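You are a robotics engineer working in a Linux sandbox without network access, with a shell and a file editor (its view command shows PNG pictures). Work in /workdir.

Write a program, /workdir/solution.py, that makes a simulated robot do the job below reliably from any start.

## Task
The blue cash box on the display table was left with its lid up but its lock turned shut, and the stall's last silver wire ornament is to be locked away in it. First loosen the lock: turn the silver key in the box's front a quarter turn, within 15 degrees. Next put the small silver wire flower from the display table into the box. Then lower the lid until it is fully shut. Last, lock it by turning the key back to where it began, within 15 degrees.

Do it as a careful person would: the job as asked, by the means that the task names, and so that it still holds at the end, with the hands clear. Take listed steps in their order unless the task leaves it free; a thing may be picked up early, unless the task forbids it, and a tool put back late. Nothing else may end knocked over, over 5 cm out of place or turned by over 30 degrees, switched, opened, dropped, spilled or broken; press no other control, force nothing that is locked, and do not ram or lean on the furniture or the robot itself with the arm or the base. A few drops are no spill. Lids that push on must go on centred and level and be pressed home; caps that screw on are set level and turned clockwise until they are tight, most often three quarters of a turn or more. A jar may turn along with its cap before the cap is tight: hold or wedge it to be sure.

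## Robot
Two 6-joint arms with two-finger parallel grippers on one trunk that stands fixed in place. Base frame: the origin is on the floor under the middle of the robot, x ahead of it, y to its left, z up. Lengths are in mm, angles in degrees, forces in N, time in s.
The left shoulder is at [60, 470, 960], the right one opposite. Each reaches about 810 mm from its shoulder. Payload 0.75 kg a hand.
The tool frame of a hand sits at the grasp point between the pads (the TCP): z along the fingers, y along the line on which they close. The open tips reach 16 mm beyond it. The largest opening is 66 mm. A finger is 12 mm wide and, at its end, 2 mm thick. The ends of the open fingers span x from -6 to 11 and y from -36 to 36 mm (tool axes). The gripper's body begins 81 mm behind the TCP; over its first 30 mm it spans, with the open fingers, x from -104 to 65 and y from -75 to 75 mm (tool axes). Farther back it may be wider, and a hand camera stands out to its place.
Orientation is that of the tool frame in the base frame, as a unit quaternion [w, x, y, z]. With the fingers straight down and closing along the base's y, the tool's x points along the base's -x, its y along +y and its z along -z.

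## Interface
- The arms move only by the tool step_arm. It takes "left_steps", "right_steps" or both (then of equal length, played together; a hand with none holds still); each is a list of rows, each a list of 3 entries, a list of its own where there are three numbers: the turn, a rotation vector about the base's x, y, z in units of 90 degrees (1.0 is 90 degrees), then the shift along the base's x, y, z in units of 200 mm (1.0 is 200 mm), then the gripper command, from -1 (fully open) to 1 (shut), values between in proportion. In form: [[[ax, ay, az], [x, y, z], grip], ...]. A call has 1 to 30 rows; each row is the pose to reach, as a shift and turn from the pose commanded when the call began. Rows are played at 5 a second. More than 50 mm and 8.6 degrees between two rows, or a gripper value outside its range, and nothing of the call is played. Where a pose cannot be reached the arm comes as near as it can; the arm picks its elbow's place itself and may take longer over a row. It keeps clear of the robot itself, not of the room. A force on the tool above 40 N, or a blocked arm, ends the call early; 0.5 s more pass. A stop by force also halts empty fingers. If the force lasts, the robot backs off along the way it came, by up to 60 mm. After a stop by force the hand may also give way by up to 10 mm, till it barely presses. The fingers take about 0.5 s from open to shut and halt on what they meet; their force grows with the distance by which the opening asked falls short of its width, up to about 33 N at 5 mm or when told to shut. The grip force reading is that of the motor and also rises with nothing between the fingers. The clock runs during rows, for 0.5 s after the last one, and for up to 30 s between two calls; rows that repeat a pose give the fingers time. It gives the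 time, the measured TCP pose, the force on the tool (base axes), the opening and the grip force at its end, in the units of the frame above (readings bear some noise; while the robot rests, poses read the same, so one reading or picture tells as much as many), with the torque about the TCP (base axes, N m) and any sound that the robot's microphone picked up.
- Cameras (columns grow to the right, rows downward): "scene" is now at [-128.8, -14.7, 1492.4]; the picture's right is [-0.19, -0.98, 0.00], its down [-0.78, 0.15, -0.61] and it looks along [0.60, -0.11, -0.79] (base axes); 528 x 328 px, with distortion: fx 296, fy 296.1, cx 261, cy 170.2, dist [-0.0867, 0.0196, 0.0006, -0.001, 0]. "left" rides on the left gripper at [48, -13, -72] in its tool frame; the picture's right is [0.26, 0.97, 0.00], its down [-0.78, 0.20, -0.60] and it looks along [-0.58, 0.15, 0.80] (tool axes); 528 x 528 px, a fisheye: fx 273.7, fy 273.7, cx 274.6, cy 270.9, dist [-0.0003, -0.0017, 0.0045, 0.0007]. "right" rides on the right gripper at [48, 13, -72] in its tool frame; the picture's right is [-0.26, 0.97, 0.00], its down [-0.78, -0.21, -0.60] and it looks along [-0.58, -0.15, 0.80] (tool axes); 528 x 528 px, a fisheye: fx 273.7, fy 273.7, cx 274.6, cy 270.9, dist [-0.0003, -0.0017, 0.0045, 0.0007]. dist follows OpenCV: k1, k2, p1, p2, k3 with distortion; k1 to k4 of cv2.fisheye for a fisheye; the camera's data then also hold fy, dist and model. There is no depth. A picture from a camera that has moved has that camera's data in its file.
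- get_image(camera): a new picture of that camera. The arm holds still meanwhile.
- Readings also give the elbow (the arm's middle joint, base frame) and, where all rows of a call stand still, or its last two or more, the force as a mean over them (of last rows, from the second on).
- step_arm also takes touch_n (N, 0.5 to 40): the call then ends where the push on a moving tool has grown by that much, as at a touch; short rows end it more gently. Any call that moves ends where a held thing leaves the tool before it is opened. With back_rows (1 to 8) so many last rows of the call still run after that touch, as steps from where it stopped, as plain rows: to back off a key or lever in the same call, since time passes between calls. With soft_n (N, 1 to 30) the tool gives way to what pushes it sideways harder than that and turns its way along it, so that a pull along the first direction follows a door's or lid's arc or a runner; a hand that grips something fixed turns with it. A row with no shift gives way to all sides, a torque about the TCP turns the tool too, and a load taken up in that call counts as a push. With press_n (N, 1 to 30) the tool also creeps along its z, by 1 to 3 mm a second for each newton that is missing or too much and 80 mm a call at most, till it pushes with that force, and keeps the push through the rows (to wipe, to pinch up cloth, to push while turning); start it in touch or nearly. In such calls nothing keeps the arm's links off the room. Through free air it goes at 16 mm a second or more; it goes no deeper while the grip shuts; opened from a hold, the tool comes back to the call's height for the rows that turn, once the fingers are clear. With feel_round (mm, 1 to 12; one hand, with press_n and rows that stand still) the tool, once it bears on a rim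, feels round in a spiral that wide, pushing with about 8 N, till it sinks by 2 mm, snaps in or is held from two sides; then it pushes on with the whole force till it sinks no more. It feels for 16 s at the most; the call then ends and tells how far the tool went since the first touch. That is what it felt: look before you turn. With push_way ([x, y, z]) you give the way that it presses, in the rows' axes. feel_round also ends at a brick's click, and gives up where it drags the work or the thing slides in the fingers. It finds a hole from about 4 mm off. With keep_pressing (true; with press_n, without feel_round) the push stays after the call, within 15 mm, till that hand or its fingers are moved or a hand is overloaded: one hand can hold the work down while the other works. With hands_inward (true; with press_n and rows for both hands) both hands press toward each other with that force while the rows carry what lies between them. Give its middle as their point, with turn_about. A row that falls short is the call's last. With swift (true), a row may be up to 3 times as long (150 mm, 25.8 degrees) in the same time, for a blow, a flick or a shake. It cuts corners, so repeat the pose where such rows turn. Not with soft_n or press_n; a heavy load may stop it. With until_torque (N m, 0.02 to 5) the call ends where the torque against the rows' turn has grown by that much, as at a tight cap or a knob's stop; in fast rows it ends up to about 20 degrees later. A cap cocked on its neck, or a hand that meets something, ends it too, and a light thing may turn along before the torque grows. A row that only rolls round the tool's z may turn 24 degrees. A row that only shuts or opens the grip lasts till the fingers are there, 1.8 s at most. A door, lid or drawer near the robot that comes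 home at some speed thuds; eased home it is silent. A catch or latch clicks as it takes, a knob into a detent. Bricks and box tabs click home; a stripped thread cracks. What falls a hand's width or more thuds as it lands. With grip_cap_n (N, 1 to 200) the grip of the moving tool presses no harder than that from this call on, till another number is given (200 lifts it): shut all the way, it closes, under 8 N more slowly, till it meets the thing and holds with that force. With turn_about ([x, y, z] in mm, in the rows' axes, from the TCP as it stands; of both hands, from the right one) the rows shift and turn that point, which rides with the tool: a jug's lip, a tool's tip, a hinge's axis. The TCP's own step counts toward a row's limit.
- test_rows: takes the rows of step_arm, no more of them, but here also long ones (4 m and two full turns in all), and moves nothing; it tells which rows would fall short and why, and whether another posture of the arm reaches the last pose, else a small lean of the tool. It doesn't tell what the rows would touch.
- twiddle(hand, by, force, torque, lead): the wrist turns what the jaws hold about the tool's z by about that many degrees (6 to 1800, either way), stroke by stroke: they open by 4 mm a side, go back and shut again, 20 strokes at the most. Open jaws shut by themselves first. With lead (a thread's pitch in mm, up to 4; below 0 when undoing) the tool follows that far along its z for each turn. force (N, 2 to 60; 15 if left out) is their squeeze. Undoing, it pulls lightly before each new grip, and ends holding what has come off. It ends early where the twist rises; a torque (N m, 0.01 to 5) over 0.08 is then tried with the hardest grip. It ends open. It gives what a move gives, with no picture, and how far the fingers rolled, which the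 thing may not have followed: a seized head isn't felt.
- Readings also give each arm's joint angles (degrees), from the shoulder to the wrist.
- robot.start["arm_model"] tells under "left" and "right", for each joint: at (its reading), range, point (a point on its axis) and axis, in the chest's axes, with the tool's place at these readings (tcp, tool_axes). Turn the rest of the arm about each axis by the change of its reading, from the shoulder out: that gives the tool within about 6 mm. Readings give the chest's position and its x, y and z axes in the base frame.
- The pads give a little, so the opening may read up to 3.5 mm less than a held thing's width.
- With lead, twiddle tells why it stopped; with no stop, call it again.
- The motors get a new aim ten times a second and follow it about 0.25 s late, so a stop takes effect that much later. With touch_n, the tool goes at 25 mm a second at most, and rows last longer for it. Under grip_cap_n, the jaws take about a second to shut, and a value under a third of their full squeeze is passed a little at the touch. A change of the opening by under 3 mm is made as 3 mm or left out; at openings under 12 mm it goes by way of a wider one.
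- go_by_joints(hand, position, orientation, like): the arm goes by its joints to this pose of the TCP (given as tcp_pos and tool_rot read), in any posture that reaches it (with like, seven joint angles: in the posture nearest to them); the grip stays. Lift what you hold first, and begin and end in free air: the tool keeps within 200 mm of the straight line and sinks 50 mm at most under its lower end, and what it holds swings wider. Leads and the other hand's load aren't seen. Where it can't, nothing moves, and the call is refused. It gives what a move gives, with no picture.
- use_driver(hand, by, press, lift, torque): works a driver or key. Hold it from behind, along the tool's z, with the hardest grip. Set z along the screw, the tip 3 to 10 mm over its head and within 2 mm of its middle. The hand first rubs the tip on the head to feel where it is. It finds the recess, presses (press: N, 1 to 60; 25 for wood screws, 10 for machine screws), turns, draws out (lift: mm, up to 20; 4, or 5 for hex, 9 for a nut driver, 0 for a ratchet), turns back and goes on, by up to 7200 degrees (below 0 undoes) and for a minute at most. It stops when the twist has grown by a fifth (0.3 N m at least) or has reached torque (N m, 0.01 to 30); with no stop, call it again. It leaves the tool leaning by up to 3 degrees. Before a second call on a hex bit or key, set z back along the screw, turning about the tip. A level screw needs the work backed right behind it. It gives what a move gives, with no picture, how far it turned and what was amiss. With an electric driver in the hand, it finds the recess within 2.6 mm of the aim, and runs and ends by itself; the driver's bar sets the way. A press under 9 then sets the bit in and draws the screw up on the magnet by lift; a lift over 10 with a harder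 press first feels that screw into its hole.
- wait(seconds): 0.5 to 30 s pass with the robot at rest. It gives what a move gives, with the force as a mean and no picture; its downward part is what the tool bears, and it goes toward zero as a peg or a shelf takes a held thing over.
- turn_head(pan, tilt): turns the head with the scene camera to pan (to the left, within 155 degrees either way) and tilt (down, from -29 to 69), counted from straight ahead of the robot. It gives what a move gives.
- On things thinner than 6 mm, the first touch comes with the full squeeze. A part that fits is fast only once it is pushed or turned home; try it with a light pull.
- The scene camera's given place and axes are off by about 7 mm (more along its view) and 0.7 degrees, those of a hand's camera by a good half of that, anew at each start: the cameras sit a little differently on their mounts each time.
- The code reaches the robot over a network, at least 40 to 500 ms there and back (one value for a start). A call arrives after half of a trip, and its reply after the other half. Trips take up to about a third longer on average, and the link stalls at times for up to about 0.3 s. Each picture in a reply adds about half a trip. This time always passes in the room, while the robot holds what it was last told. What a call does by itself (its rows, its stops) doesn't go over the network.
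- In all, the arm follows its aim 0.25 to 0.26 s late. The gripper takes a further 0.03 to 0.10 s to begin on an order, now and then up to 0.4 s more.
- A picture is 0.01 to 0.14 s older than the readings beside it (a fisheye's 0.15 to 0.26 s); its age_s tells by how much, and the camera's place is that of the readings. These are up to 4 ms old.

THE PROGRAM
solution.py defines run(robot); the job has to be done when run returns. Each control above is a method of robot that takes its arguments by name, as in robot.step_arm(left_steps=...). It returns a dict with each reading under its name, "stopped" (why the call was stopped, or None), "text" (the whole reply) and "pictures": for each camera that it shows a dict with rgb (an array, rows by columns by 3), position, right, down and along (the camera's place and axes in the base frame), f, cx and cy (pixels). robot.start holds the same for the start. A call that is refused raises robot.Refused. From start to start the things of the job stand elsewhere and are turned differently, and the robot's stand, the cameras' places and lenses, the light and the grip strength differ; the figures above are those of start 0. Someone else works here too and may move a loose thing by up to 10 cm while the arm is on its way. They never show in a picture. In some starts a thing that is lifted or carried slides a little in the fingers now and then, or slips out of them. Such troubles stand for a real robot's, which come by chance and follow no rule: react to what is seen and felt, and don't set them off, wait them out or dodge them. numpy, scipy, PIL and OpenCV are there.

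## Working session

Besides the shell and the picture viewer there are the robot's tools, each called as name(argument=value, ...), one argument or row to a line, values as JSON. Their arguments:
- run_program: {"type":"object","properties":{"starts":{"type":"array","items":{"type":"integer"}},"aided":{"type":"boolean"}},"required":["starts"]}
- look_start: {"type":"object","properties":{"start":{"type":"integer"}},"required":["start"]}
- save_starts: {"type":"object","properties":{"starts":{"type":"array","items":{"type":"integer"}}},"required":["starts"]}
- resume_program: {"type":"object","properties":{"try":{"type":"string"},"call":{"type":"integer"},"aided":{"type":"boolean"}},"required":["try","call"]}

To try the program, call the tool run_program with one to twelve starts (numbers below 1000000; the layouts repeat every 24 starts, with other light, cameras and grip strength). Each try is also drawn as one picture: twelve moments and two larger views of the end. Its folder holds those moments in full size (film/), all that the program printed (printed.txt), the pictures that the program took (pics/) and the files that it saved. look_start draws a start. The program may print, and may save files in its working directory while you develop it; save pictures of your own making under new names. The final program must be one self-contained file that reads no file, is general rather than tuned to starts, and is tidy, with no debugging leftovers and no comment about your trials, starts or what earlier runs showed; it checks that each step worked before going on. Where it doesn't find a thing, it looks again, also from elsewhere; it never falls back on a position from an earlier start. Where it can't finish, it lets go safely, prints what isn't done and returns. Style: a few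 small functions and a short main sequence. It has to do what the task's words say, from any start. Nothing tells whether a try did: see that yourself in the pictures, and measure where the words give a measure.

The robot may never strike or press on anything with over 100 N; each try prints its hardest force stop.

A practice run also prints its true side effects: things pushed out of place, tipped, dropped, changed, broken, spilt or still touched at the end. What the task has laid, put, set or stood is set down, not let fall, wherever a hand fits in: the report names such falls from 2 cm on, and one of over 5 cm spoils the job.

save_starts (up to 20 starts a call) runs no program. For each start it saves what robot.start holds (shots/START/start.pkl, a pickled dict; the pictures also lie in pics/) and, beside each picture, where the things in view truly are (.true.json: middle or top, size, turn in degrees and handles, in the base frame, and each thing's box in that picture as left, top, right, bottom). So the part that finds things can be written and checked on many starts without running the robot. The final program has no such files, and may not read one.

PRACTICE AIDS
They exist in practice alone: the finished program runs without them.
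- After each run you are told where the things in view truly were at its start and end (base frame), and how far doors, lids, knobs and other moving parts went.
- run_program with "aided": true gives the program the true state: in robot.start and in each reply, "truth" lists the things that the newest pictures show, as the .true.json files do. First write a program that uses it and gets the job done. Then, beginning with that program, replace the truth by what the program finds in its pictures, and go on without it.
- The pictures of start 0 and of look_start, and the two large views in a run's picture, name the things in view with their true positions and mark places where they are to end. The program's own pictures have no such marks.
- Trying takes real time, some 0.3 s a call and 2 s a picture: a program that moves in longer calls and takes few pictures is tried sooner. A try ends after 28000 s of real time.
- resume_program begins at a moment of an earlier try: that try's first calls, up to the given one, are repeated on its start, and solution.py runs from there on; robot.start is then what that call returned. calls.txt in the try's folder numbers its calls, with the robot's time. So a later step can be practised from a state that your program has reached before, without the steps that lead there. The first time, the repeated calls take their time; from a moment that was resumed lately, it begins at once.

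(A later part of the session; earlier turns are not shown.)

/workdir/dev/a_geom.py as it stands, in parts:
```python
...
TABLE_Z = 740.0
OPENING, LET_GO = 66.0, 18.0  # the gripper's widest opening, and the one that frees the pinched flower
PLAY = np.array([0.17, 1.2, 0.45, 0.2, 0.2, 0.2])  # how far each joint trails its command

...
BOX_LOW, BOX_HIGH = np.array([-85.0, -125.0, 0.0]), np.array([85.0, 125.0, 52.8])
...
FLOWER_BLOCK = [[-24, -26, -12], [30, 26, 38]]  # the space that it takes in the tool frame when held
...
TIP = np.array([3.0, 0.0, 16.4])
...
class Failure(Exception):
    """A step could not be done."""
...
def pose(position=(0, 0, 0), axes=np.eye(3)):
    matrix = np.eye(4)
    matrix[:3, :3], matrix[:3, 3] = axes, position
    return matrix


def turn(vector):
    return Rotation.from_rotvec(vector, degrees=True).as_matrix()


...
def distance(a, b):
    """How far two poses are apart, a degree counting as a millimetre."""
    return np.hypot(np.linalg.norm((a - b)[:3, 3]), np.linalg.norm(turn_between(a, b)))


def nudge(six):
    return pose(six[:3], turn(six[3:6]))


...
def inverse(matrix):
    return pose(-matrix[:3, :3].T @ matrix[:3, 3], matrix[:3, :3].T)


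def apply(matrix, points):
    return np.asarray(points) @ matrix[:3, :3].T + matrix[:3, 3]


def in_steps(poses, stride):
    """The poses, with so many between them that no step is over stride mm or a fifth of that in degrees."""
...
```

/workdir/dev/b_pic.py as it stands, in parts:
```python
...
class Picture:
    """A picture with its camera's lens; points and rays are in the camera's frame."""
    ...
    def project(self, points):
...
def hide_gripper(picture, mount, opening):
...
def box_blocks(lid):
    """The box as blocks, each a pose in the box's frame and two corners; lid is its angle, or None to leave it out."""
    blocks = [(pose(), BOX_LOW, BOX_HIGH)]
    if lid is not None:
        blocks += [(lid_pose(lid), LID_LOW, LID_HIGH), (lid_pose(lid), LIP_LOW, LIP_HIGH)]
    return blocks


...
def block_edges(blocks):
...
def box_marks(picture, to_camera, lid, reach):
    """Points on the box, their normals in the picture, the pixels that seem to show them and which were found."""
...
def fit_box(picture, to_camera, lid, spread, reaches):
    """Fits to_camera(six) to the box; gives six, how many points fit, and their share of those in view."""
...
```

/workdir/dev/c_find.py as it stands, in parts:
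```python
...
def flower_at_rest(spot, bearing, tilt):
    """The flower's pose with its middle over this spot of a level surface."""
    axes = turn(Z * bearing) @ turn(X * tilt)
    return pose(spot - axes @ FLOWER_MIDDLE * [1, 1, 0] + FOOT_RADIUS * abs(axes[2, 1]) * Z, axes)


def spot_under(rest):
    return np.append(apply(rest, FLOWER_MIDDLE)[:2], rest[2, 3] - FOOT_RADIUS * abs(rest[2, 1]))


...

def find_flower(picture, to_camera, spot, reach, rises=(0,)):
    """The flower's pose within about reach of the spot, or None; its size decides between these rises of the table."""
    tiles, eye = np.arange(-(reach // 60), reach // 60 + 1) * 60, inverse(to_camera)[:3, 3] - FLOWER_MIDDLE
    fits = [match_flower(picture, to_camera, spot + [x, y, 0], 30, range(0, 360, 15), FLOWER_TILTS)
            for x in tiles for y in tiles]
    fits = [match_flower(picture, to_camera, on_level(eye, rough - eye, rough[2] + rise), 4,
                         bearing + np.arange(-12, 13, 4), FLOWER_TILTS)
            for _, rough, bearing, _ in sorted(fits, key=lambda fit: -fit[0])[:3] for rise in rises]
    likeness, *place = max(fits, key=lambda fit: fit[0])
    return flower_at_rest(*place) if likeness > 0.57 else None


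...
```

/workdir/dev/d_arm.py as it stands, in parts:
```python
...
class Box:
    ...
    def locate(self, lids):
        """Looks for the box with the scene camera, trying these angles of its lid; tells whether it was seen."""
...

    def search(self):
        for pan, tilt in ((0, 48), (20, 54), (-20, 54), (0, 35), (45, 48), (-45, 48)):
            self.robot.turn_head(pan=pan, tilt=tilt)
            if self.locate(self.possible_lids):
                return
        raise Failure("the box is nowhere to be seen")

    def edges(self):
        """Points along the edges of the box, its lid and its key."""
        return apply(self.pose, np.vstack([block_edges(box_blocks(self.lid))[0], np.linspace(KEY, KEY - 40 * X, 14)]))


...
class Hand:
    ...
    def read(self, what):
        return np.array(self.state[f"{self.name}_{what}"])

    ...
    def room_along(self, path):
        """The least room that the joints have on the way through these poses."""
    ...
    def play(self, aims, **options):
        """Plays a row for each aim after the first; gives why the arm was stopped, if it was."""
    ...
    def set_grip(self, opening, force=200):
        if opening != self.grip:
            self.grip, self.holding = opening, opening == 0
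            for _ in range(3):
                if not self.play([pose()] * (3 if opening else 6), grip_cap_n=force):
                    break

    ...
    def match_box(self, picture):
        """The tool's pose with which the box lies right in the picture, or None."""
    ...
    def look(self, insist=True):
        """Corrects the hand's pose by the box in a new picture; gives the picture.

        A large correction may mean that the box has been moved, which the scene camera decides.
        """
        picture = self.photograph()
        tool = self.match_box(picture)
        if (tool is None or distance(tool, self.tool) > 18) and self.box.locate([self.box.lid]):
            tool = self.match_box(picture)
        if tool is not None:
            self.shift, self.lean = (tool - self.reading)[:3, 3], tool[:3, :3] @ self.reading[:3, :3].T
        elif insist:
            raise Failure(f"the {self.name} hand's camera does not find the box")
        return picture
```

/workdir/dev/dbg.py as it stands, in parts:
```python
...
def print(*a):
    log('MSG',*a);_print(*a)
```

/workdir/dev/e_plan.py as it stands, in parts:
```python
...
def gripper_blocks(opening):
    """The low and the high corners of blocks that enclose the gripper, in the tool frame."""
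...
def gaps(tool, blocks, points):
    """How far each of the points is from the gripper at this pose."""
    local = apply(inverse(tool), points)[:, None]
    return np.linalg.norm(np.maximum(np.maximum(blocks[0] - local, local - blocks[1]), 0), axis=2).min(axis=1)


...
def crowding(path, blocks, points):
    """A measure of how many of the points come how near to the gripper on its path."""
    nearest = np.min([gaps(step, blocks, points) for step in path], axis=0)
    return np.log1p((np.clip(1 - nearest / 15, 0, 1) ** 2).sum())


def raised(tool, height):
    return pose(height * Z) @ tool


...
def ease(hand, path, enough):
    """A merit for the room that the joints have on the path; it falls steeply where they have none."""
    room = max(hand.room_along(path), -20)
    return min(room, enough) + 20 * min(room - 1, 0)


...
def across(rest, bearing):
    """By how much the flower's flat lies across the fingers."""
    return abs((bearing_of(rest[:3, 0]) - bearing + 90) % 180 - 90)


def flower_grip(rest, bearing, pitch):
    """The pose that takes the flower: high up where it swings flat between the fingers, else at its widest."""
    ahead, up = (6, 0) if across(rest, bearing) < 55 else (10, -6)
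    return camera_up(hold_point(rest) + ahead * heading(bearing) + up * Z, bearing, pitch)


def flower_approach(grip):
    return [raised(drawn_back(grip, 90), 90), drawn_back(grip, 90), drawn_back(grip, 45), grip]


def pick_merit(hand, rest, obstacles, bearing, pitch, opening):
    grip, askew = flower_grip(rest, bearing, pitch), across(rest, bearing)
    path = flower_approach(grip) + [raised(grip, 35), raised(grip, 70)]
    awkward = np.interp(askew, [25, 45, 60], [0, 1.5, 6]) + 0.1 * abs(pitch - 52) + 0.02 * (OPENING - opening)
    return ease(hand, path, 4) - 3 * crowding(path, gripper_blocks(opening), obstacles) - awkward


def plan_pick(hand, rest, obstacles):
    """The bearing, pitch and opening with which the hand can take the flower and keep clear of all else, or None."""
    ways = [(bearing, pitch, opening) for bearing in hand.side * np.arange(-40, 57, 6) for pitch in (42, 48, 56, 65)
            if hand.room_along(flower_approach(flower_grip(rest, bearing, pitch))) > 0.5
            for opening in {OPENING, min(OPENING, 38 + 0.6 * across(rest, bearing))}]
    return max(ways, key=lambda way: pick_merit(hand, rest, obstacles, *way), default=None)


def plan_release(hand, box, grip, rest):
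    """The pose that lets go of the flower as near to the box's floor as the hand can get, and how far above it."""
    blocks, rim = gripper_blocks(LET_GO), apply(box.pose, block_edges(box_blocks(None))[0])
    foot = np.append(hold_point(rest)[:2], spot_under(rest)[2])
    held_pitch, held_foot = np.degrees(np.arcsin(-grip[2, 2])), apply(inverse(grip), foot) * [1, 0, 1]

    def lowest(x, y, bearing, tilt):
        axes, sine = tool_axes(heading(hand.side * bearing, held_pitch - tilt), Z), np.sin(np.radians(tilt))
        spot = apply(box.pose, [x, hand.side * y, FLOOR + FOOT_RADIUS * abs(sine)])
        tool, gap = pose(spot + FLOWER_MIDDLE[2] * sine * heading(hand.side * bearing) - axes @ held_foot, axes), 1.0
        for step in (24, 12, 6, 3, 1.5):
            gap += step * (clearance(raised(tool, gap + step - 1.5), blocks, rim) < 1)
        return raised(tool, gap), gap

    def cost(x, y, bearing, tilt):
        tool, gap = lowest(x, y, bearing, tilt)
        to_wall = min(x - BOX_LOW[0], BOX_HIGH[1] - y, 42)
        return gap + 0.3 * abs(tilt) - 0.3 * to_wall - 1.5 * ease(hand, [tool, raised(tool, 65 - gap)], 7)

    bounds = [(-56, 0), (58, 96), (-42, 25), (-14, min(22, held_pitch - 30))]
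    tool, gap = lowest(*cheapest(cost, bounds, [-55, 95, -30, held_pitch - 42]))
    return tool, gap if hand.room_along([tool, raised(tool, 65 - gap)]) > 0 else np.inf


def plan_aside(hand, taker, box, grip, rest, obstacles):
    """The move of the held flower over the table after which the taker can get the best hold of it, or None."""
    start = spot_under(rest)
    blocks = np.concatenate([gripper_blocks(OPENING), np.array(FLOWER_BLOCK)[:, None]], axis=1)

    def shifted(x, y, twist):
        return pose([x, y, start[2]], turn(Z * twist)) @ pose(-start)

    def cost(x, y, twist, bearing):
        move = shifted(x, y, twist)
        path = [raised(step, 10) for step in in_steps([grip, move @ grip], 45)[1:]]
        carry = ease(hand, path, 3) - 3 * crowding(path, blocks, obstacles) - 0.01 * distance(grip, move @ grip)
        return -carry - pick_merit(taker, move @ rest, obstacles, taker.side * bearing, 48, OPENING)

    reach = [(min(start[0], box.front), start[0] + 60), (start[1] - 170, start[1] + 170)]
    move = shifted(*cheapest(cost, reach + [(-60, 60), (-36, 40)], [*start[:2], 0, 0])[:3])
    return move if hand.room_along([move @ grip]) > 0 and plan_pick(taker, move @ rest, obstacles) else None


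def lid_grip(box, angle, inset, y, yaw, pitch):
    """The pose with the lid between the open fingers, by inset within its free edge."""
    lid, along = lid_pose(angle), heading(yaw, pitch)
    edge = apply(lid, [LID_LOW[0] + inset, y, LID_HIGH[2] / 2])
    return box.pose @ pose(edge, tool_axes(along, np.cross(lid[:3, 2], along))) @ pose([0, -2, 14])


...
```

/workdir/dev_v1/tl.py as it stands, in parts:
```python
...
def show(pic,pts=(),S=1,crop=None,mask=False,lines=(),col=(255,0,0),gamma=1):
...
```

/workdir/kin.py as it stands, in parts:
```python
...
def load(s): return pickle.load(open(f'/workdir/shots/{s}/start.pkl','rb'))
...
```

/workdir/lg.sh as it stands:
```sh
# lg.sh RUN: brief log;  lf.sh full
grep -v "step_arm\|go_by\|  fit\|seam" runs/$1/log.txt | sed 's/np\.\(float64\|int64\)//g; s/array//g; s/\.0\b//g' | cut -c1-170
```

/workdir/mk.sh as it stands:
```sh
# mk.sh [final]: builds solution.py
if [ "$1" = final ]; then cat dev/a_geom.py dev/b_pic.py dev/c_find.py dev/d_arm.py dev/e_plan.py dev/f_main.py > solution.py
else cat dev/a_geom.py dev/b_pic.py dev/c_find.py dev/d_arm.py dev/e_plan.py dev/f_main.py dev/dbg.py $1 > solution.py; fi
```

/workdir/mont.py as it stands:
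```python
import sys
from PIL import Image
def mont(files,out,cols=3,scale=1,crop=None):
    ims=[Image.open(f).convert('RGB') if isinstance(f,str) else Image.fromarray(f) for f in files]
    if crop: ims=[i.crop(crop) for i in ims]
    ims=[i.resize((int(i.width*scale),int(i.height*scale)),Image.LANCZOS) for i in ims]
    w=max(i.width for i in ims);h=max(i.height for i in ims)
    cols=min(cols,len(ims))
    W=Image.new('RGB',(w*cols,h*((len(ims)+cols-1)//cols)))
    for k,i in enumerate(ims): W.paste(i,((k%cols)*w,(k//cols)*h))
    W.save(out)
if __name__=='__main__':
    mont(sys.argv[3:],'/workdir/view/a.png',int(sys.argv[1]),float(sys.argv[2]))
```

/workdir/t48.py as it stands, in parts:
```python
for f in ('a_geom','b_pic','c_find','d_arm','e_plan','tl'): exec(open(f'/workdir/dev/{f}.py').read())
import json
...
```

```bash
cd /workdir && python - <<'E'
import pickle,glob
from mont import mont
fs=[]
for r,n in (('114',17),('53',23),('54',23),('57',19),('60',17),('43',23)):
    fs.append(pickle.load(open(glob.glob(f'runs/018_start{r}/h{n:02d}_*.pkl')[0],'rb'))['pic']['rgb'])
mont(fs,'view/a.png',3,1)
E
```

```text
(no output)
```

View /workdir/view/a.png

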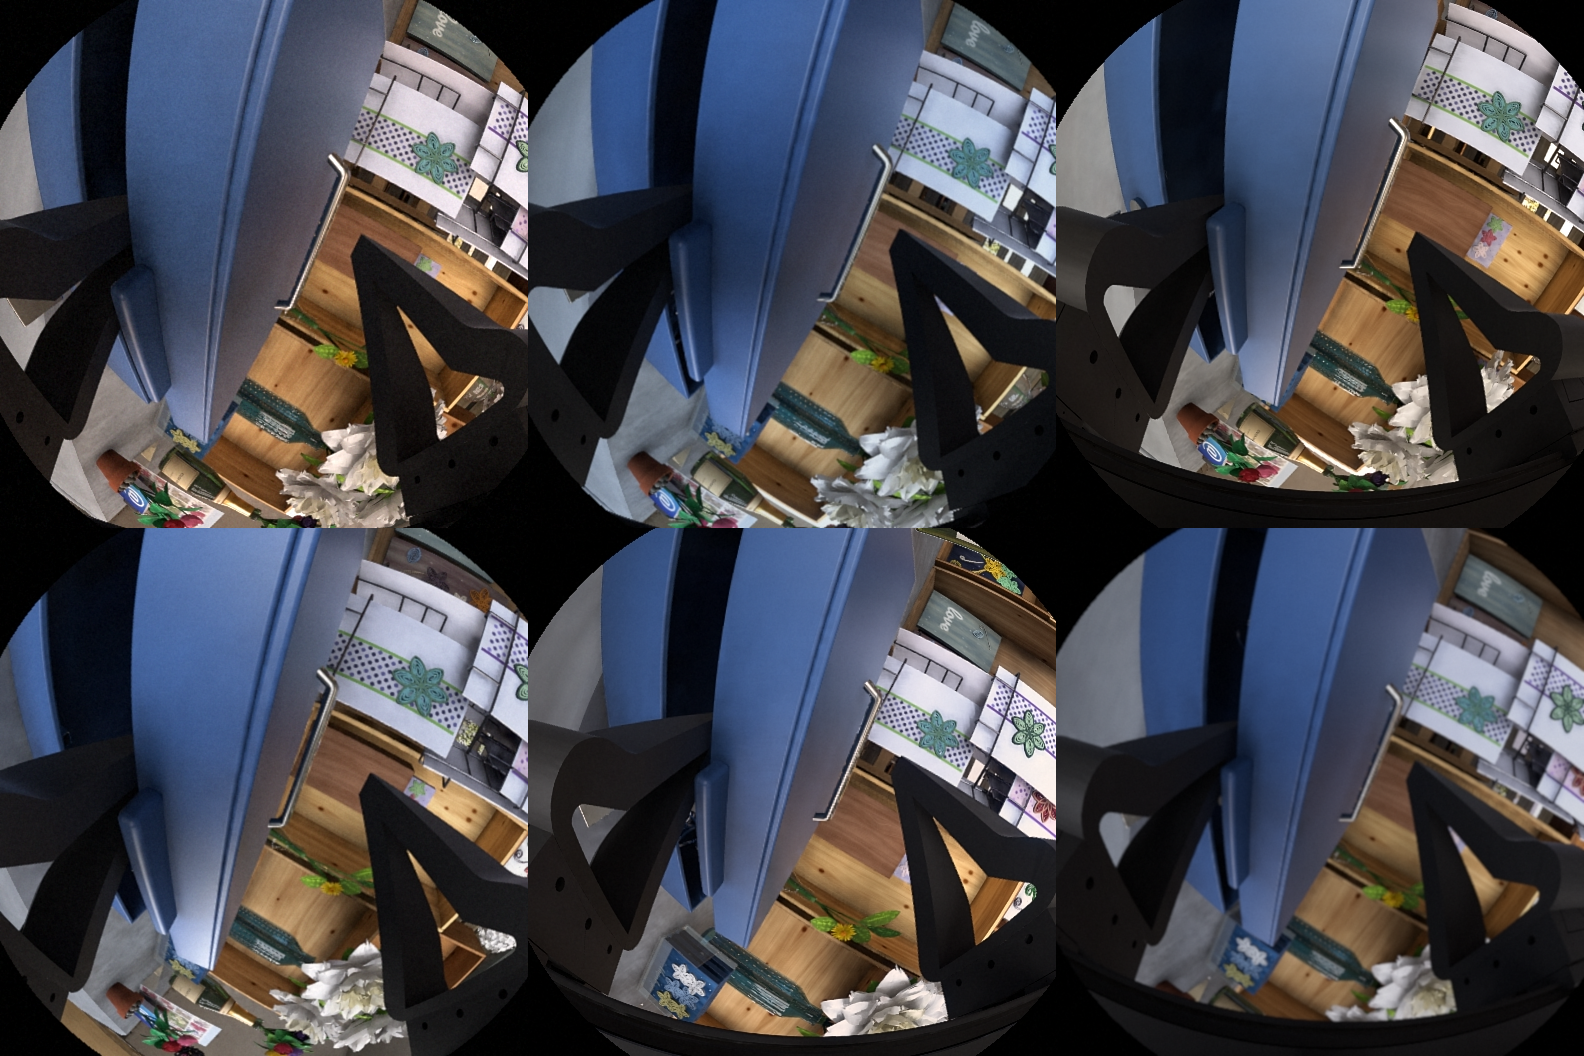

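```bash
cd /workdir && cat > t50.py <<'E'
for f in ('a_geom','b_pic','c_find','d_arm','e_plan','tl'): exec(open(f'/workdir/dev/{f}.py').read())
np.set_printoptions(precision=1)
out=[]
for r,n in (('114',17),('53',23),('54',23),('57',19),('60',17),('43',23),('110',17),('111',17),('112',21)):
    h=pickle.load(open(glob.glob(f'runs/018_start{r}/h{n:02d}_*.pkl')[0],'rb'))
    p=Picture(h['pic']);hide_gripper(p,h['mount'],h['opening'])
    tc=lambda six:inverse(h['tool']@nudge(six)@h['mount'])@h['box']
    tl=[t for t in h['truth'] if 'lid' in t['name']][0]['now']
    tip=lambda six:apply(inverse(h['box'])@h['tool']@nudge(six),TIP-Y*33)
    print(r,'true lid',tl,'tip',tip(np.zeros(6)))
    res=[]
    for lid in range(6,22,2):
        six,c,s=fit_box(p,tc,lid,np.repeat((8.,3.),3),(40,30,18,10,6,3,2));res.append((c*s,lid,six))
        print('   ',lid,six,c,round(s,2),tip(six))
    _,lid,x=max(res,key=lambda r:r[0])
    pts,nr,tg,fd=box_marks(p,tc(x),lid,2)
    E=p.project(apply(tc(x),block_edges(box_blocks(lid))[0]))
    im=Image.fromarray(show(p,E,S=1,mask=True,col=(255,255,0)));D=ImageDraw.Draw(im)
    for u,v in (p.project(apply(tc(x),pts))+.5)-.5: D.ellipse([u-2,v-2,u+2,v+2],fill=(255,0,0))
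    out.append(np.array(im))
mont(out,'view/a.png',3,1)
E
python t50.py
```

```text
114 true lid 6.4 tip [-64.7  29.7  70.1]
    6 [  5.3  29.4 -50.9 -10.4   9.7  -1.5] 19 0.16 [-87.6  40.6 121. ]
    8 [  7.8  15.5 -11.4  -4.3  -0.5 -10.3] 8 0.07 [-64.   31.7  89.1]
    10 [-6.5  2.5 14.   1.2  0.5 -0.2] 64 0.57 [-52.8  21.8  65.6]
    12 [-7.7  7.3 14.   3.   0.3 -0.3] 62 0.54 [-51.8  20.5  69.9]
    14 [-16.5  13.   15.1   4.9   0.7  -0.3] 44 0.41 [-50.2  11.6  74.6]
    16 [-15.1  18.7  16.1   7.2   0.4  -0.5] 47 0.44 [-47.8  12.6  79.3]
    18 [-5.1  0.9  9.5 -1.2  1.5  1. ] 22 0.27 [-55.7  24.6  66.3]
    20 [-6.6  4.  11.   0.4  0.9 -0. ] 18 0.18 [-54.2  22.2  68.3]
53 true lid 6.4 tip [-65.3  30.6  70. ]
    6 [ 3.4 -7.2  4.9  0.6  1.2  0.3] 64 0.51 [-64.7  34.4  61.3]
    8 [-2.  -2.   3.8  2.2  2.2  0.5] 66 0.54 [-64.7  29.4  66.6]
    10 [-0.4  2.7  3.   4.   2.2  0.3] 61 0.48 [-64.   30.8  71.2]
    12 [ 7.9  7.   2.6  5.9  1.4 -0.3] 60 0.47 [-62.8  38.5  75.1]
    14 [ 4.  12.7  2.6  7.8  1.7 -0. ] 57 0.45 [-61.4  34.8  80.4]
    16 [ 4.6  3.7  9.8  6.9 -2.3 -5.8] 20 0.24 [-59.3  30.7  68.8]
    18 [ 5.  -2.7 -1.5  0.   2.1  0.4] 33 0.33 [-67.6  36.6  68.4]
    20 [22.1 -5.3  0.9  0.5 -0.6 -1.6] 29 0.19 [-65.6  51.6  64.7]
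54 true lid 10.5 tip [-65.8  31.9  71. ]
    6 [ 17.8  -9.  -36.7 -19.1  -2.3   2. ] 57 0.41 [-87.6  52.3  83. ]
    8 [ 10.   -4.  -38.7 -17.5  -0.8   1.4] 58 0.42 [-88.7  44.9  88.2]
    10 [-10.1   3.4   4.4  -1.5  -4.3  -0.1] 45 0.38 [-60.4  19.8  71.6]
    12 [-7.4  0.3  6.8 -2.4 -6.2 -3.1] 38 0.44 [-59.4  20.1  67.8]
    14 [ 6.2  5.3  4.3 -0.3 -6.9 -2.7] 47 0.49 [-58.9  33.9  73.2]
    16 [20.6 10.5  2.3  1.8 -7.3 -2.4] 44 0.44 [-57.8  48.3  78.7]
    18 [33.6 15.8  0.5  3.9 -7.5 -2.3] 55 0.28 [-56.6  61.5  84.2]
    20 [-11.7  -4.5  11.5  -3.3  -7.5  -4.5] 21 0.19 [-57.9  14.4  61.3]
57 true lid 13.3 tip [-66.6  32.4  71.7]
    6 [ -9.8  -2.2 -18.9 -17.9   3.8  -0.2] 61 0.52 [-73.6  24.6  80.5]
    8 [-12.    3.4 -19.9 -16.1   4.5  -0.4] 59 0.49 [-73.2  22.6  85.6]
    10 [  7.9  10.3 -24.6 -13.5   3.5  -0.3] 64 0.49 [-73.3  42.3  93.4]
    12 [ 9.8  5.3  1.3 -6.9 -2.4 -3.3] 20 0.23 [-57.6  38.7  75.4]
    14 [-3.7  3.4 18.4 -1.1 -4.  -4.4] 19 0.29 [-49.1  23.1  65.4]
    16 [-13.1   1.3   1.6  -7.6  -5.5   7.5] 7 0.06 [-60.2  20.9  72.5]
    18 [-5.8  5.   7.5 -3.5 -8.7  6. ] 14 0.14 [-55.3  26.1  72.4]
    20 [ 5.5  9.6  5.6 -2.1 -6.5  6.7] 13 0.12 [-54.2  38.5  77.3]
60 true lid 7.1 tip [-66.4  31.6  66.2]
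    6 [-6.8 -2.7  3.5 -2.1  0.  -2.4] 61 0.5 [-64.2  23.2  62.1]
    8 [19.8 -5.7  0.6 -3.4 -3.2 -4.1] 56 0.61 [-64.8  48.   60.6]
    10 [40.7 -1.6 -3.5 -1.4 -3.9 -4. ] 63 0.5 [-65.5  69.   66. ]
    12 [-8.  12.6 -1.6  3.1  1.9 -1.1] 52 0.41 [-64.5  23.4  78.2]
    14 [23.8 11.2 -6.2  2.2 -1.9 -4.3] 75 0.38 [-65.5  52.5  78.8]
    16 [29.1 14.8 -6.9  3.5 -2.5 -5.1] 58 0.51 [-64.7  57.2  82.2]
    18 [ 0.9  1.2  0.6 -0.5  0.2 -1.6] 24 0.2 [-64.9  31.5  66.9]
    20 [-1.  -0.6 -0.1 -2.   0.2 -1.9] 24 0.16 [-65.8  29.5  65.6]
43 true lid 5.5 tip [-65.5  31.2  70.5]
    6 [ -3.2   8.2 -12.5   2.1   0.5  -7.1] 31 0.23 [-74.4  25.   83.8]
    8 [ 11.8   6.  -11.    2.5  -2.3  -8.6] 19 0.15 [-73.1  38.2  81.1]
    10 [  3.6   6.8 -11.6   3.6  -0.7  -2.5] 29 0.21 [-74.4  34.2  82.2]
    12 [ 1.4  3.8  4.3  8.5  0.8 -1.4] 32 0.23 [-65.3  31.9  72.4]
    14 [ 3.7 14.5 -3.3  9.9  2.9  0.4] 46 0.32 [-67.2  36.1  85.7]
    16 [ 3.7 20.1 -3.3 11.8  2.7  0.3] 48 0.33 [-65.6  35.9  90.8]
    18 [16.6 13.5 -6.   9.5  3.3  2.4] 27 0.16 [-68.4  50.5  86.1]
    20 [-5.5 -7.  -3.5  0.   2.  -0.5] 33 0.21 [-72.6  26.6  66.3]
110 true lid 9.8 tip [-65.1  34.3  65.6]
    6 [ 8.1  1.7 -0.  -3.2 -2.9 -1.6] 37 0.29 [-61.5  40.3  66.8]
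    8 [-2.   4.  17.7  5.4 -3.8 -2. ] 23 0.18 [-51.7  28.7  60.5]
    10 [-18.7  14.    1.4   0.8   3.5  -0.6] 41 0.34 [-59.4  15.7  77.3]
    12 [ 8.   8.1 15.4  6.2 -5.2 -4.1] 25 0.18 [-51.2  37.2  65.2]
    14 [10.6 12.4 14.6  7.5 -5.4 -4.5] 29 0.2 [-50.4  39.5  69.4]
    16 [ 4.8 -5.2 12.5 -0.1 -2.3  1.8] 15 0.16 [-56.2  38.5  54.8]
    18 [-13.6  -1.1   9.9  -2.2  -2.3  -0.9] 17 0.14 [-57.1  18.6  59.7]
    20 [-17.  -15.5   1.2 -12.8   1.1   7.2] 8 0.07 [-64.7  21.3  52.7]
111 true lid 7.8 tip [-66.3  31.1  68.9]
    6 [ 4.2  0.9 -0.7  1.3  0.3  0.1] 59 0.45 [-66.9  35.6  70. ]
    8 [-4.4  3.3 -2.4  1.4  2.   1.2] 52 0.39 [-68.   28.1  73.1]
    10 [13.   3.7 -2.7  2.4  0.1  0.3] 68 0.47 [-67.1  44.5  73.4]
    12 [ 1.2  8.1 -1.4  4.   0.6 -0.4] 54 0.4 [-65.9  32.3  76.8]
    14 [ 1.2 17.1 -4.6  6.4  1.2  0.8] 53 0.38 [-65.6  33.2  86.5]
    16 [ 1.7 13.9  4.6  8.3 -1.8 -2.6] 26 0.3 [-60.6  30.4  79.3]
    18 [-9.4 -3.2  7.   1.7 -0.1 -0.7] 28 0.2 [-63.9  20.9  62.7]
    20 [ 4.7  1.2 -2.3  0.8  0.5  0.1] 27 0.18 [-67.8  36.2  71.1]
112 true lid 5.6 tip [-69.5  32.2  71.3]
    6 [ 6.  -2.8  1.9  2.   3.9 -0.1] 76 0.54 [-70.2  39.2  68.1]
    8 [11.2 -3.6  1.3  1.9  3.5  0. ] 85 0.56 [-70.3  44.5  67.6]
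    10 [-5.5  6.6  3.5  7.3  7.7  4.8] 58 0.43 [-68.4  31.4  76.6]
    12 [9.4 5.2 3.3 7.3 5.3 3.2] 45 0.31 [-67.8  44.7  75.1]
    14 [-2.7 17.9  5.2 12.2  7.7  4.3] 45 0.33 [-64.   33.4  86.3]
    16 [17.9  0.1  3.1  4.2  1.9 -1.8] 30 0.27 [-68.   49.5  69.9]
    18 [22.4  6.2  0.4  6.4  2.1 -1.4] 35 0.26 [-68.2  54.3  76.7]
    20 [ -8.4 -19.8  14.2  -4.4   0.6  -4.9] 27 0.2 [-65.3  20.4  47. ]
```

View /workdir/view/a.png

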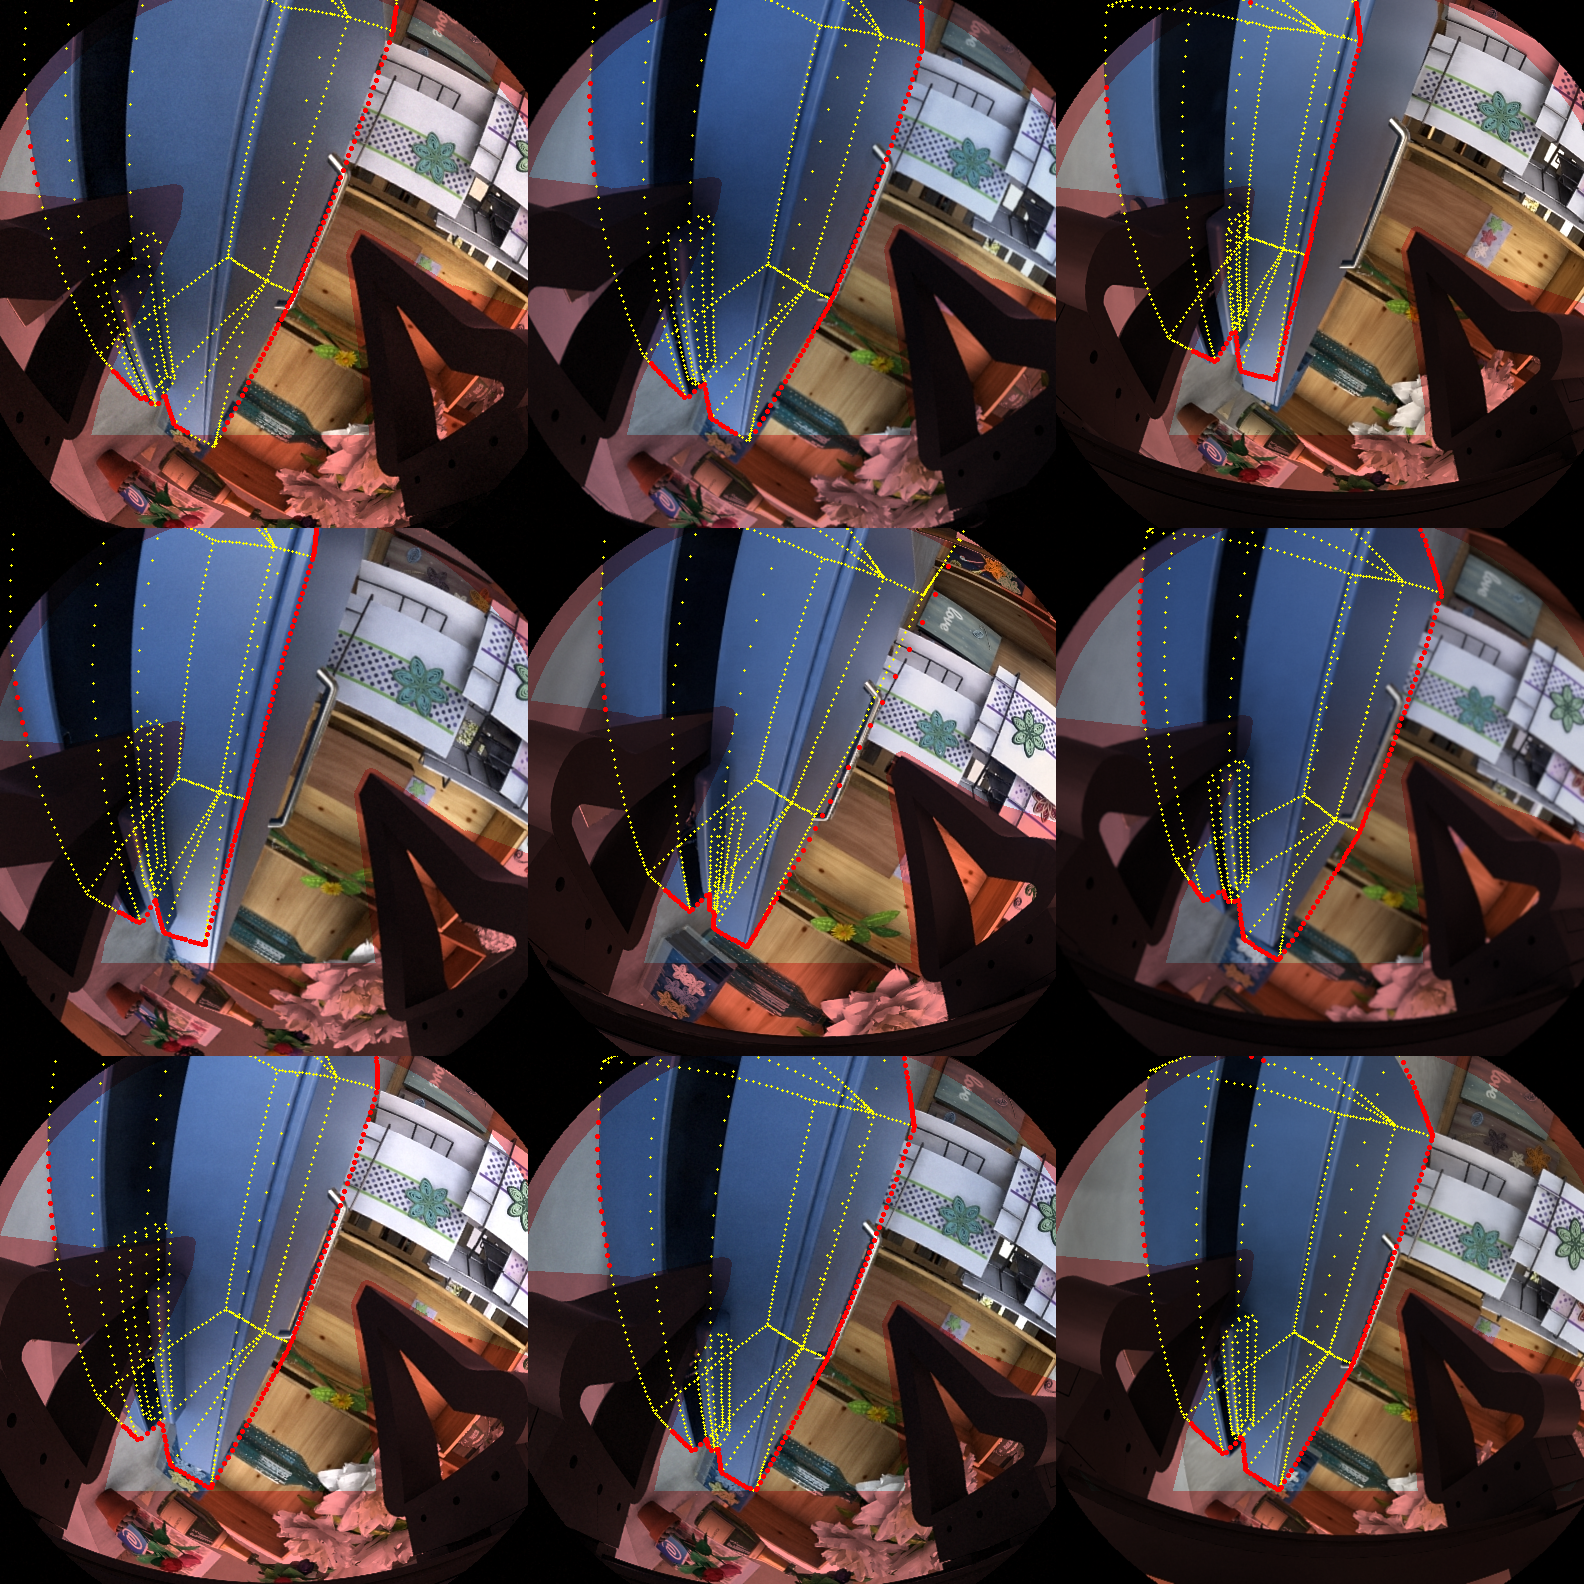

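```bash
cd /workdir && cp -r dev dev_v2 && python - <<'E'
def sub(p,*pairs):
    s=open(p).read()
    for a,b in pairs:
        assert s.count(a)==1,(p,a,s.count(a))
        s=s.replace(a,b)
    open(p,'w').write(s)
sub('dev/d_arm.py',
('''    def search(self):''','''    def check(self):
        """Makes sure with the scene camera that the box still stands where it stood."""
        before = self.pose
        self.locate([self.lid])
        if distance(before, self.pose) > 20:
            raise Failure("the box has been moved")
        self.pose = before

    def search(self):'''),
('''                if not self.play([pose()] * (3 if opening else 6), grip_cap_n=force):
                    break''','''                stopped = self.play([pose()] * (3 if opening else 6), grip_cap_n=force)
                if not stopped and (opening or self.read("grasp_force") > force / 2):
                    break'''),
('''        if (tool is None or distance(tool, self.tool) > 18) and self.box.locate([self.box.lid]):
            tool = self.match_box(picture)
''','''        if tool is None or distance(tool, self.tool) > 18:
            self.box.check()
'''))
sub('dev/c_find.py',
('def find_flower(picture, to_camera, spot, reach, rises=(0,)):','def find_flower(picture, to_camera, spot, reach, least, rises=(0,)):'),
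('likeness > 0.57','likeness > least'))
s=open('dev/e_plan.py').read()
a=s.index('def plan_aside');b=s.index('def lid_grip')
s=s[:a]+'''def plan_aside(hand, taker, box, grip, rest, obstacles):
    """The move of the held flower over the table after which the taker can get the best hold of it, or None."""
    start = spot_under(rest)
    blocks = np.concatenate([gripper_blocks(hand.opening + 12), np.array(FLOWER_BLOCK)[:, None]], axis=1)
    bearable = crowding([raised(grip, 10)], blocks, obstacles) + 0.7
    spots = [start + [x, y, 0] for x in range(-90, 61, 30) for y in range(-180, 181, 30)]
    spots = [start] + [spot for spot in spots if spot[0] > box.front and box.distance_to(spot) > 50]
    best, most = None, -6
    for spot in spots:
        holds = {bearing: hold_merit(taker, flower_at_rest(spot, bearing, 0), obstacles, bearing, 48, 50)
                 for bearing in taker.side * np.arange(-40, 57, 12)}
        for twist in (0, -15, 15, -30, 30, -45, 45, -60, 60):
            move = pose(spot, turn(Z * twist)) @ pose(-start)
            merit = max(hold - awkwardness(move @ rest, bearing) for bearing, hold in holds.items())
            merit -= 0.01 * distance(grip, move @ grip)
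            path = [raised(step, 10) for step in in_steps([grip, move @ grip], 25)]
            if merit > most and hand.room_along(path) > 1 and crowding(path, blocks, obstacles) < bearable:
                best, most = move, merit
    return best


'''+s[b:]
open('dev/e_plan.py','w').write(s)
sub('dev/e_plan.py',
('''    local = apply(inverse(tool), points)[:, None]
    return np.linalg.norm(np.maximum(np.maximum(blocks[0] - local, local - blocks[1]), 0), axis=2).min(axis=1)
''','''    local, found = apply(inverse(tool), points), np.full(len(points), MARGIN)
    near = ((local > blocks[0].min(axis=0) - MARGIN) & (local < blocks[1].max(axis=0) + MARGIN)).all(axis=1)
    outside = np.maximum(np.maximum(blocks[0] - local[near, None], local[near, None] - blocks[1]), 0)
    found[near] = np.linalg.norm(outside, axis=2).min(axis=1, initial=MARGIN)
    return found
'''),
('"""How far each of the points is from the gripper at this pose."""','"""How far each of the points is from the gripper at this pose, up to the margin."""'),
('np.log1p((np.clip(1 - nearest / 15, 0, 1) ** 2).sum())','np.log1p(((1 - nearest / MARGIN) ** 2).sum())'),
('''def pick_merit(hand, rest, obstacles, bearing, pitch, opening):
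    grip, askew = flower_grip(rest, bearing, pitch), across(rest, bearing)
    path = flower_approach(grip) + [raised(grip, 35), raised(grip, 70)]
    awkward = np.interp(askew, [25, 45, 60], [0, 1.5, 6]) + 0.1 * abs(pitch - 52) + 0.02 * (OPENING - opening)
    return ease(hand, path, 4) - 3 * crowding(path, gripper_blocks(opening), obstacles) - awkward
''','''def awkwardness(rest, bearing):
    return np.interp(across(rest, bearing), [25, 45, 60], [0, 1.5, 6])


def hold_merit(hand, rest, obstacles, bearing, pitch, opening):
    grip = flower_grip(rest, bearing, pitch)
    path = flower_approach(grip) + [raised(grip, 35), raised(grip, 70)]
    awkward = awkwardness(rest, bearing) + 0.1 * abs(pitch - 52) + 0.02 * (OPENING - opening)
    return ease(hand, path, 4) - 3 * crowding(path, gripper_blocks(opening), obstacles) - awkward
'''),
('pick_merit(hand, rest, obstacles, *way)','hold_merit(hand, rest, obstacles, *way)'),
('''def plan_release(hand, box, grip, rest):''','''def plan_release(hand, box, grip, rest):'''),
('gripper_blocks(LET_GO), apply','gripper_blocks(hand.opening + LET_GO), apply'),
('gripper_blocks(hand.opening + 12)','gripper_blocks(hand.opening + LET_GO)'),
)
sub('dev/a_geom.py',
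('''OPENING, LET_GO = 66.0, 18.0  # the gripper's widest opening, and the one that frees the pinched flower
''','''OPENING, LET_GO = 66.0, 12.0  # the gripper's widest opening, and how far it opens to free the pinched flower
MARGIN = 15.0  # how far the gripper should stay from what it isn't to touch
'''))
sub('dev/d_arm.py',
('''    def edges(self):''','''    def distance_to(self, spot):
        return np.linalg.norm(np.maximum(np.abs(apply(inverse(self.pose), spot)) - BOX_HIGH, 0))

    def edges(self):'''))
E
cat kin.py | head -30; for r in 109 71 53 43 54 112; do echo == $r; sh lg.sh 018_start$r | grep -v TRUTH | sed -n '1,200p' | grep -n "plan_\|clutter\|MSG\|find_flower\|photo" | tr '\n' ';' | sed 's/  */ /g; s/[0-9]*: //g' | cut -c1-1500; echo; ls runs/018_start$r | grep clutter; done
```

```text
import numpy as np, pickle, json
from scipy.spatial.transform import Rotation as Rot
from scipy.optimize import least_squares
def load(s): return pickle.load(open(f'/workdir/shots/{s}/start.pkl','rb'))
def truth(s):
    T={}
    for c in ['scene','left','right']:
        for t in json.load(open(f'/workdir/shots/{s}/pics/000_{c}.true.json'))['things']:
            T.setdefault(t['name'],t)
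    return T
class Arm:
    def __init__(s,start,hand):
        m=start['arm_model'][hand]
        s.at=np.array(m['at']);s.rng=np.array(m['range']);s.pt=np.array(m['point']);s.ax=np.array(m['axis'])
        s.tcp=np.array(m['tcp']);s.R=np.array(m['tool_axes']).T
        s.c=np.array(start['chest position'])
    def fk(s,q,pts=False):
        R=np.eye(3);t=np.zeros(3);P=[]
        for i in range(7):
            P.append(R@s.pt[i]+t+s.c)
            if i==2: continue
            Ri=Rot.from_rotvec(s.ax[i]/np.linalg.norm(s.ax[i])*np.radians(q[i]-s.at[i])).as_matrix()
            t=t+R@(s.pt[i]-Ri@s.pt[i]);R=R@Ri
        if pts: return P
        return R@s.tcp+t+s.c,R@s.R
    def ik(s,p,R,q0=None):
        idx=[0,1,3,4,5,6]
        q0=s.at.copy() if q0 is None else np.array(q0,float)
        def f(x):
            q=np.zeros(7);q[idx]=x
== 109
> plan_key ('left', (0, 39)) (0.1s);photo 1;photo 2;photo 3;photo 4;photo 5;> find_flower (([ 546.7, -113.9, 740. ]), 86, 1, 0.79) (2.5s);photo 6;clutter 1538 3;> plan_pick [-32. 42. 66.] (1.3s);photo 7;> find_flower (([ 545.9, -113.1, 743. ]), 90, 1, 0.82) (0.2s);photo 8;> find_flower (([ 546.9, -113.1, 743. ]), 90, 1, 0.87) (0.3s);photo 9;> find_flower (([ 547.9, -113.1, 743. ]), 90, 1, 0.89) (0.3s);> plan_release (([562.9, 47.6, 791.6]), 40, 40, (20.5)) (4.1s);> plan_pick [-16. 48. 66.] (0.8s);> plan_aside 48 (33.7s);photo 10;24:MSG Putting the flower inthe flower is not in the box yet;photo 11;> find_flower (([604. , -1.8, 740. ]), -169, 1, 0.79) (2.1s);photo 12;clutter 2072 3;> plan_pick [-22. 42. 66.] (0.6s);photo 13;> find_flower (([620.9, 6.5, 749. ]), -165, 1, 0.74) (0.2s);photo 14;> find_flower (([622.9, 3.5, 749. ]), -161, 1, 0.8) (0.2s);photo 15;> find_flower None (0.2s);47:MSG Putting the flower inthe flower is not where it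 was;photo 16;> find_flower (([610.9, -9.5, 740. ]), -176, 1, 0.64) (2.1s);photo 17;clutter 1844 3;> plan_pick [-28. 48. 66.] (0.5s);photo 18;> find_flower None (0.2s);69:MSG Putting the flower inthe flower is not where it was;76:MSG Putting the flower inthe box is nowhere to be seen;photo 19;> find_flower (([609.9, 0.5, 740. ]), -176, 1, 0.68) (2.0s);photo 20;clutter 20855 3;> plan_pick [-22. 42. 53.6] (2.0s);photo 21;> find_flower None (0.2s);97:MSG Putting the flower inthe flower is not where it was;photo 22;> find_flower (([611.9, -9.5, 740

clutter06.pkl
clutter12.pkl
clutter17.pkl
clutter20.pkl
clutter23.pkl
clutter26.pkl
== 71
> plan_key ('left', (-32, 39)) (0.1s);photo 1;photo 2;6:MSG Unlocking the boxthe box has been moved;> plan_key ('right', (8, 39)) (0.2s);photo 3;photo 4;photo 5;photo 6;photo 7;> find_flower (([ 620.8, -105.7, 740. ]), -109, 1, 0.81) (2.2s);photo 8;clutter 2086 3;> plan_pick [28. 56. 66.] (1.2s);photo 9;> find_flower (([ 619.8, -105.7, 740. ]), -112, 1, 0.85) (0.3s);photo 10;> find_flower (([ 619.8, -105.7, 740. ]), -112, 1, 0.87) (0.3s);photo 11;> find_flower (([ 618.8, -105.7, 740. ]), -109, 1, 0.84) (0.3s);> plan_release (([728.9, -11.2, 786.1]), 36, 56, inf) (0.5s);> plan_pick None (0.3s);> plan_aside None (15.2s);photo 12;29:MSG Putting the flower inthe inside of the box is out of reach;photo 13;> find_flower (([ 624.8, -103.7, 740. ]), -146, 1, 0.79) (2.1s);photo 14;clutter 2009 3;> plan_pick [22. 48. 66.] (1.5s);photo 15;> find_flower (([ 623.6, -103.5, 743. ]), -150, 1, 0.87) (0.2s);photo 16;> find_flower (([ 625.6, -102.9, 737. ]), -146, 1, 0.82) (0.2s);photo 17;> find_flower (([ 624.1, -103.6, 740. ]), -146, 1, 0.87) (0.2s);> plan_release (([734.9, 26.7, 778.6]), 29, 49, inf) (0.7s);> plan_pick None (0.3s);> plan_aside None (8.9s);photo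 18;46:MSG Putting the flower inthe inside of the box is out of reach;photo 19;> find_flower (([ 628.1, -102.6, 740. ]), -154, 1, 0.84) (2.0s);photo 20;clutter 1963 3;> plan_pick [22. 48. 66.] (1.5s);photo 21;> find_flower (([ 625.8, -104.4, 743. ]), -154, 1, 0.87) (0.2s);photo 22;> find_flower (([ 626.8, -103.6, 740. ]), -154, 1, 0.8

clutter08.pkl
clutter14.pkl
clutter20.pkl
clutter26.pkl
clutter32.pkl
clutter38.pkl
== 53
> plan_key ('left', (0, 39)) (0.1s);photo 1;photo 2;photo 3;photo 4;photo 5;> find_flower (([619.4, -49.6, 740. ]), 109, 1, 0.77) (2.2s);photo 6;clutter 1937 3;> plan_pick [16. 48. 66.] (0.7s);photo 7;> find_flower (([613.7, -51.9, 737. ]), 109, 1, 0.85) (0.3s);photo 8;> find_flower (([615.6, -51.6, 740. ]), 108, 1, 0.85) (0.2s);photo 9;> find_flower (([618.2, -51.9, 737. ]), 113, 1, 0.85) (0.2s);> plan_release (([567.4, 59.9, 791.5]), 39, 40, (14.5)) (4.0s);> plan_pick [-20. 48. 63.7] (1.1s);> plan_aside 11 (30.7s);photo 10;23:MSG Putting the flower inthe flower is not in the box yet;photo 11;> find_flower (([541.5, -53.5, 740. ]), 120, 1, 0.83) (2.2s);photo 12;clutter 1770 3;> plan_pick [-14. 48. 65.6] (1.2s);photo 13;> find_flower (([540.5, -53.5, 740. ]), 124, 1, 0.86) (0.2s);photo 14;> find_flower (([544.2, -54.6, 743. ]), 124, 1, 0.87) (0.2s);photo 15;> find_flower (([544.2, -55.6, 743. ]), 124, 1, 0.88) (0.3s);> plan_release (([563. , 53. , 793.6]), 41, 41, (1)) (4.0s);photo 16;photo 17;photo 18;photo 19;> plan_lid ((13, 95, -20, 55), -5) (0.3s);photo 20;photo 21;photo 22;photo 23;photo 24;> plan_key ('left', (0, 39)) (0.1s);photo 25;photo 26;photo 27;photo 28;

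clutter06.pkl
clutter12.pkl
== 43
> plan_key ('left', (0, 39)) (0.1s);photo 1;photo 2;photo 3;photo 4;photo 5;> find_flower (([ 556.7, -112.1, 740. ]), 90, 1, 0.78) (2.0s);photo 6;clutter 1579 3;> plan_pick [-26. 48. 66.] (1.1s);photo 7;> find_flower (([ 553.4, -112.8, 743. ]), 90, 1, 0.84) (0.2s);photo 8;> find_flower (([ 555.5, -112.9, 740. ]), 94, 1, 0.89) (0.3s);photo 9;> find_flower (([ 556.5, -112.9, 740. ]), 90, 1, 0.86) (0.3s);> plan_release (([560.6, 36. , 795. ]), 40, 40, (20.5)) (4.4s);> plan_pick [-28. 42. 66.] (0.6s);> plan_aside 16 (27.6s);photo 10;24:MSG Putting the flower inthe flower is not in the box yet;photo 11;> find_flower (([529.7, -69.3, 740. ]), 172, 1, 0.78) (2.1s);photo 12;clutter 1632 3;> plan_pick [-34. 42. 53.6] (0.5s);photo 13;> find_flower (([528.7, -65.7, 746. ]), 172, 1, 0.8) (0.2s);photo 14;> find_flower (([529.8, -65.9, 743. ]), 172, 1, 0.85) (0.3s);photo 15;> find_flower (([529.2, -65. , 746. ]), 176, 1, 0.85) (0.2s);> plan_release (([534.6, 196.4, 782. ]), 21, 42, (1)) (1.2s);photo 16;photo 17;photo 18;photo 19;> plan_lid ((13, 95, -20, 55), -5) (0.3s);photo 20;photo 21;photo 22;photo 23;photo 24;> plan_key ('left', (0, 39)) (0.1s);photo 25;photo 26;photo 27;photo 28;

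clutter06.pkl
clutter12.pkl
== 54
> plan_key ('left', (0, 39)) (0.1s);photo 1;photo 2;photo 3;photo 4;photo 5;> find_flower (([ 614.6, -178.3, 740. ]), 75, 1, 0.81) (2.5s);photo 6;clutter 1775 3;> plan_pick [-32. 42. 66.] (1.5s);photo 7;> find_flower (([ 611.2, -180. , 749. ]), 75, 1, 0.82) (0.2s);photo 8;> find_flower (([ 612.2, -179. , 749. ]), 75, 1, 0.86) (0.3s);photo 9;> find_flower (([ 613.3, -178. , 746. ]), 79, 1, 0.86) (0.3s);> plan_release (([585. , -14.6, 779.7]), 35, 51, (4)) (4.0s);> plan_pick [-38. 48. 66.] (1.7s);> plan_aside -7 (28.5s);photo 10;25:MSG Putting the flower inthe flower is not in the box yet;photo 11;> find_flower (([ 574.3, -160.1, 740. ]), 142, 1, 0.81) (2.1s);photo 12;clutter 1621 3;> plan_pick [-14. 56. 66.] (1.8s);photo 13;> find_flower (([ 573.2, -162.1, 743. ]), 142, 1, 0.87) (0.3s);photo 14;> find_flower (([ 573.4, -161.3, 746. ]), 142, 1, 0.9) (0.2s);photo 15;> find_flower (([ 572.8, -160.9, 743. ]), 142, 1, 0.87) (0.2s);> plan_release (([574.8, -25.4, 783.2]), 34, 56, (1)) (3.6s);photo 16;photo 17;photo 18;photo 19;> plan_lid ((14, 108, -40, 40), -5) (0.3s);photo 20;photo 21;photo 22;photo 23;photo 24;> plan_key ('left', (0, 39)) (0.1s);photo 25;photo 26;photo 27;photo 28;

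clutter06.pkl
clutter12.pkl
== 112
> plan_key ('left', (0, 39)) (0.1s);photo 1;photo 2;photo 3;photo 4;photo 5;> find_flower (([522.4, -57.3, 740. ]), -67, 1, 0.78) (2.0s);photo 6;clutter 2093 3;> plan_pick [-20. 65. 66.] (1.3s);photo 7;> find_flower (([524.3, -60.1, 746. ]), -64, 1, 0.89) (0.3s);photo 8;> find_flower None (0.2s);27:MSG Putting the flower inthe flower is not where it was;photo 9;> find_flower (([ 532.3, -110.1, 740. ]), -64, 1, 0.78) (2.1s);photo 10;clutter 1904 3;> plan_pick [-38. 48. 66.] (1.7s);photo 11;> find_flower (([ 532.6, -109.7, 746. ]), -60, 1, 0.85) (0.3s);photo 12;> find_flower (([ 533.8, -110.6, 740. ]), -60, 1, 0.87) (0.2s);photo 13;> find_flower (([ 531.2, -110.5, 743. ]), -60, 1, 0.89) (0.3s);> plan_release (([528.4, 69.1, 791.4]), 42, 47, (8.5)) (3.9s);photo 14;photo 15;photo 16;photo 17;> plan_lid ((13, 95, -20, 55), -5) (0.4s);photo 18;photo 19;photo 20;photo 21;photo 22;> plan_key ('left', (0, 39)) (0.1s);photo 23;photo 24;photo 25;photo 26;

clutter06.pkl
clutter10.pkl
```

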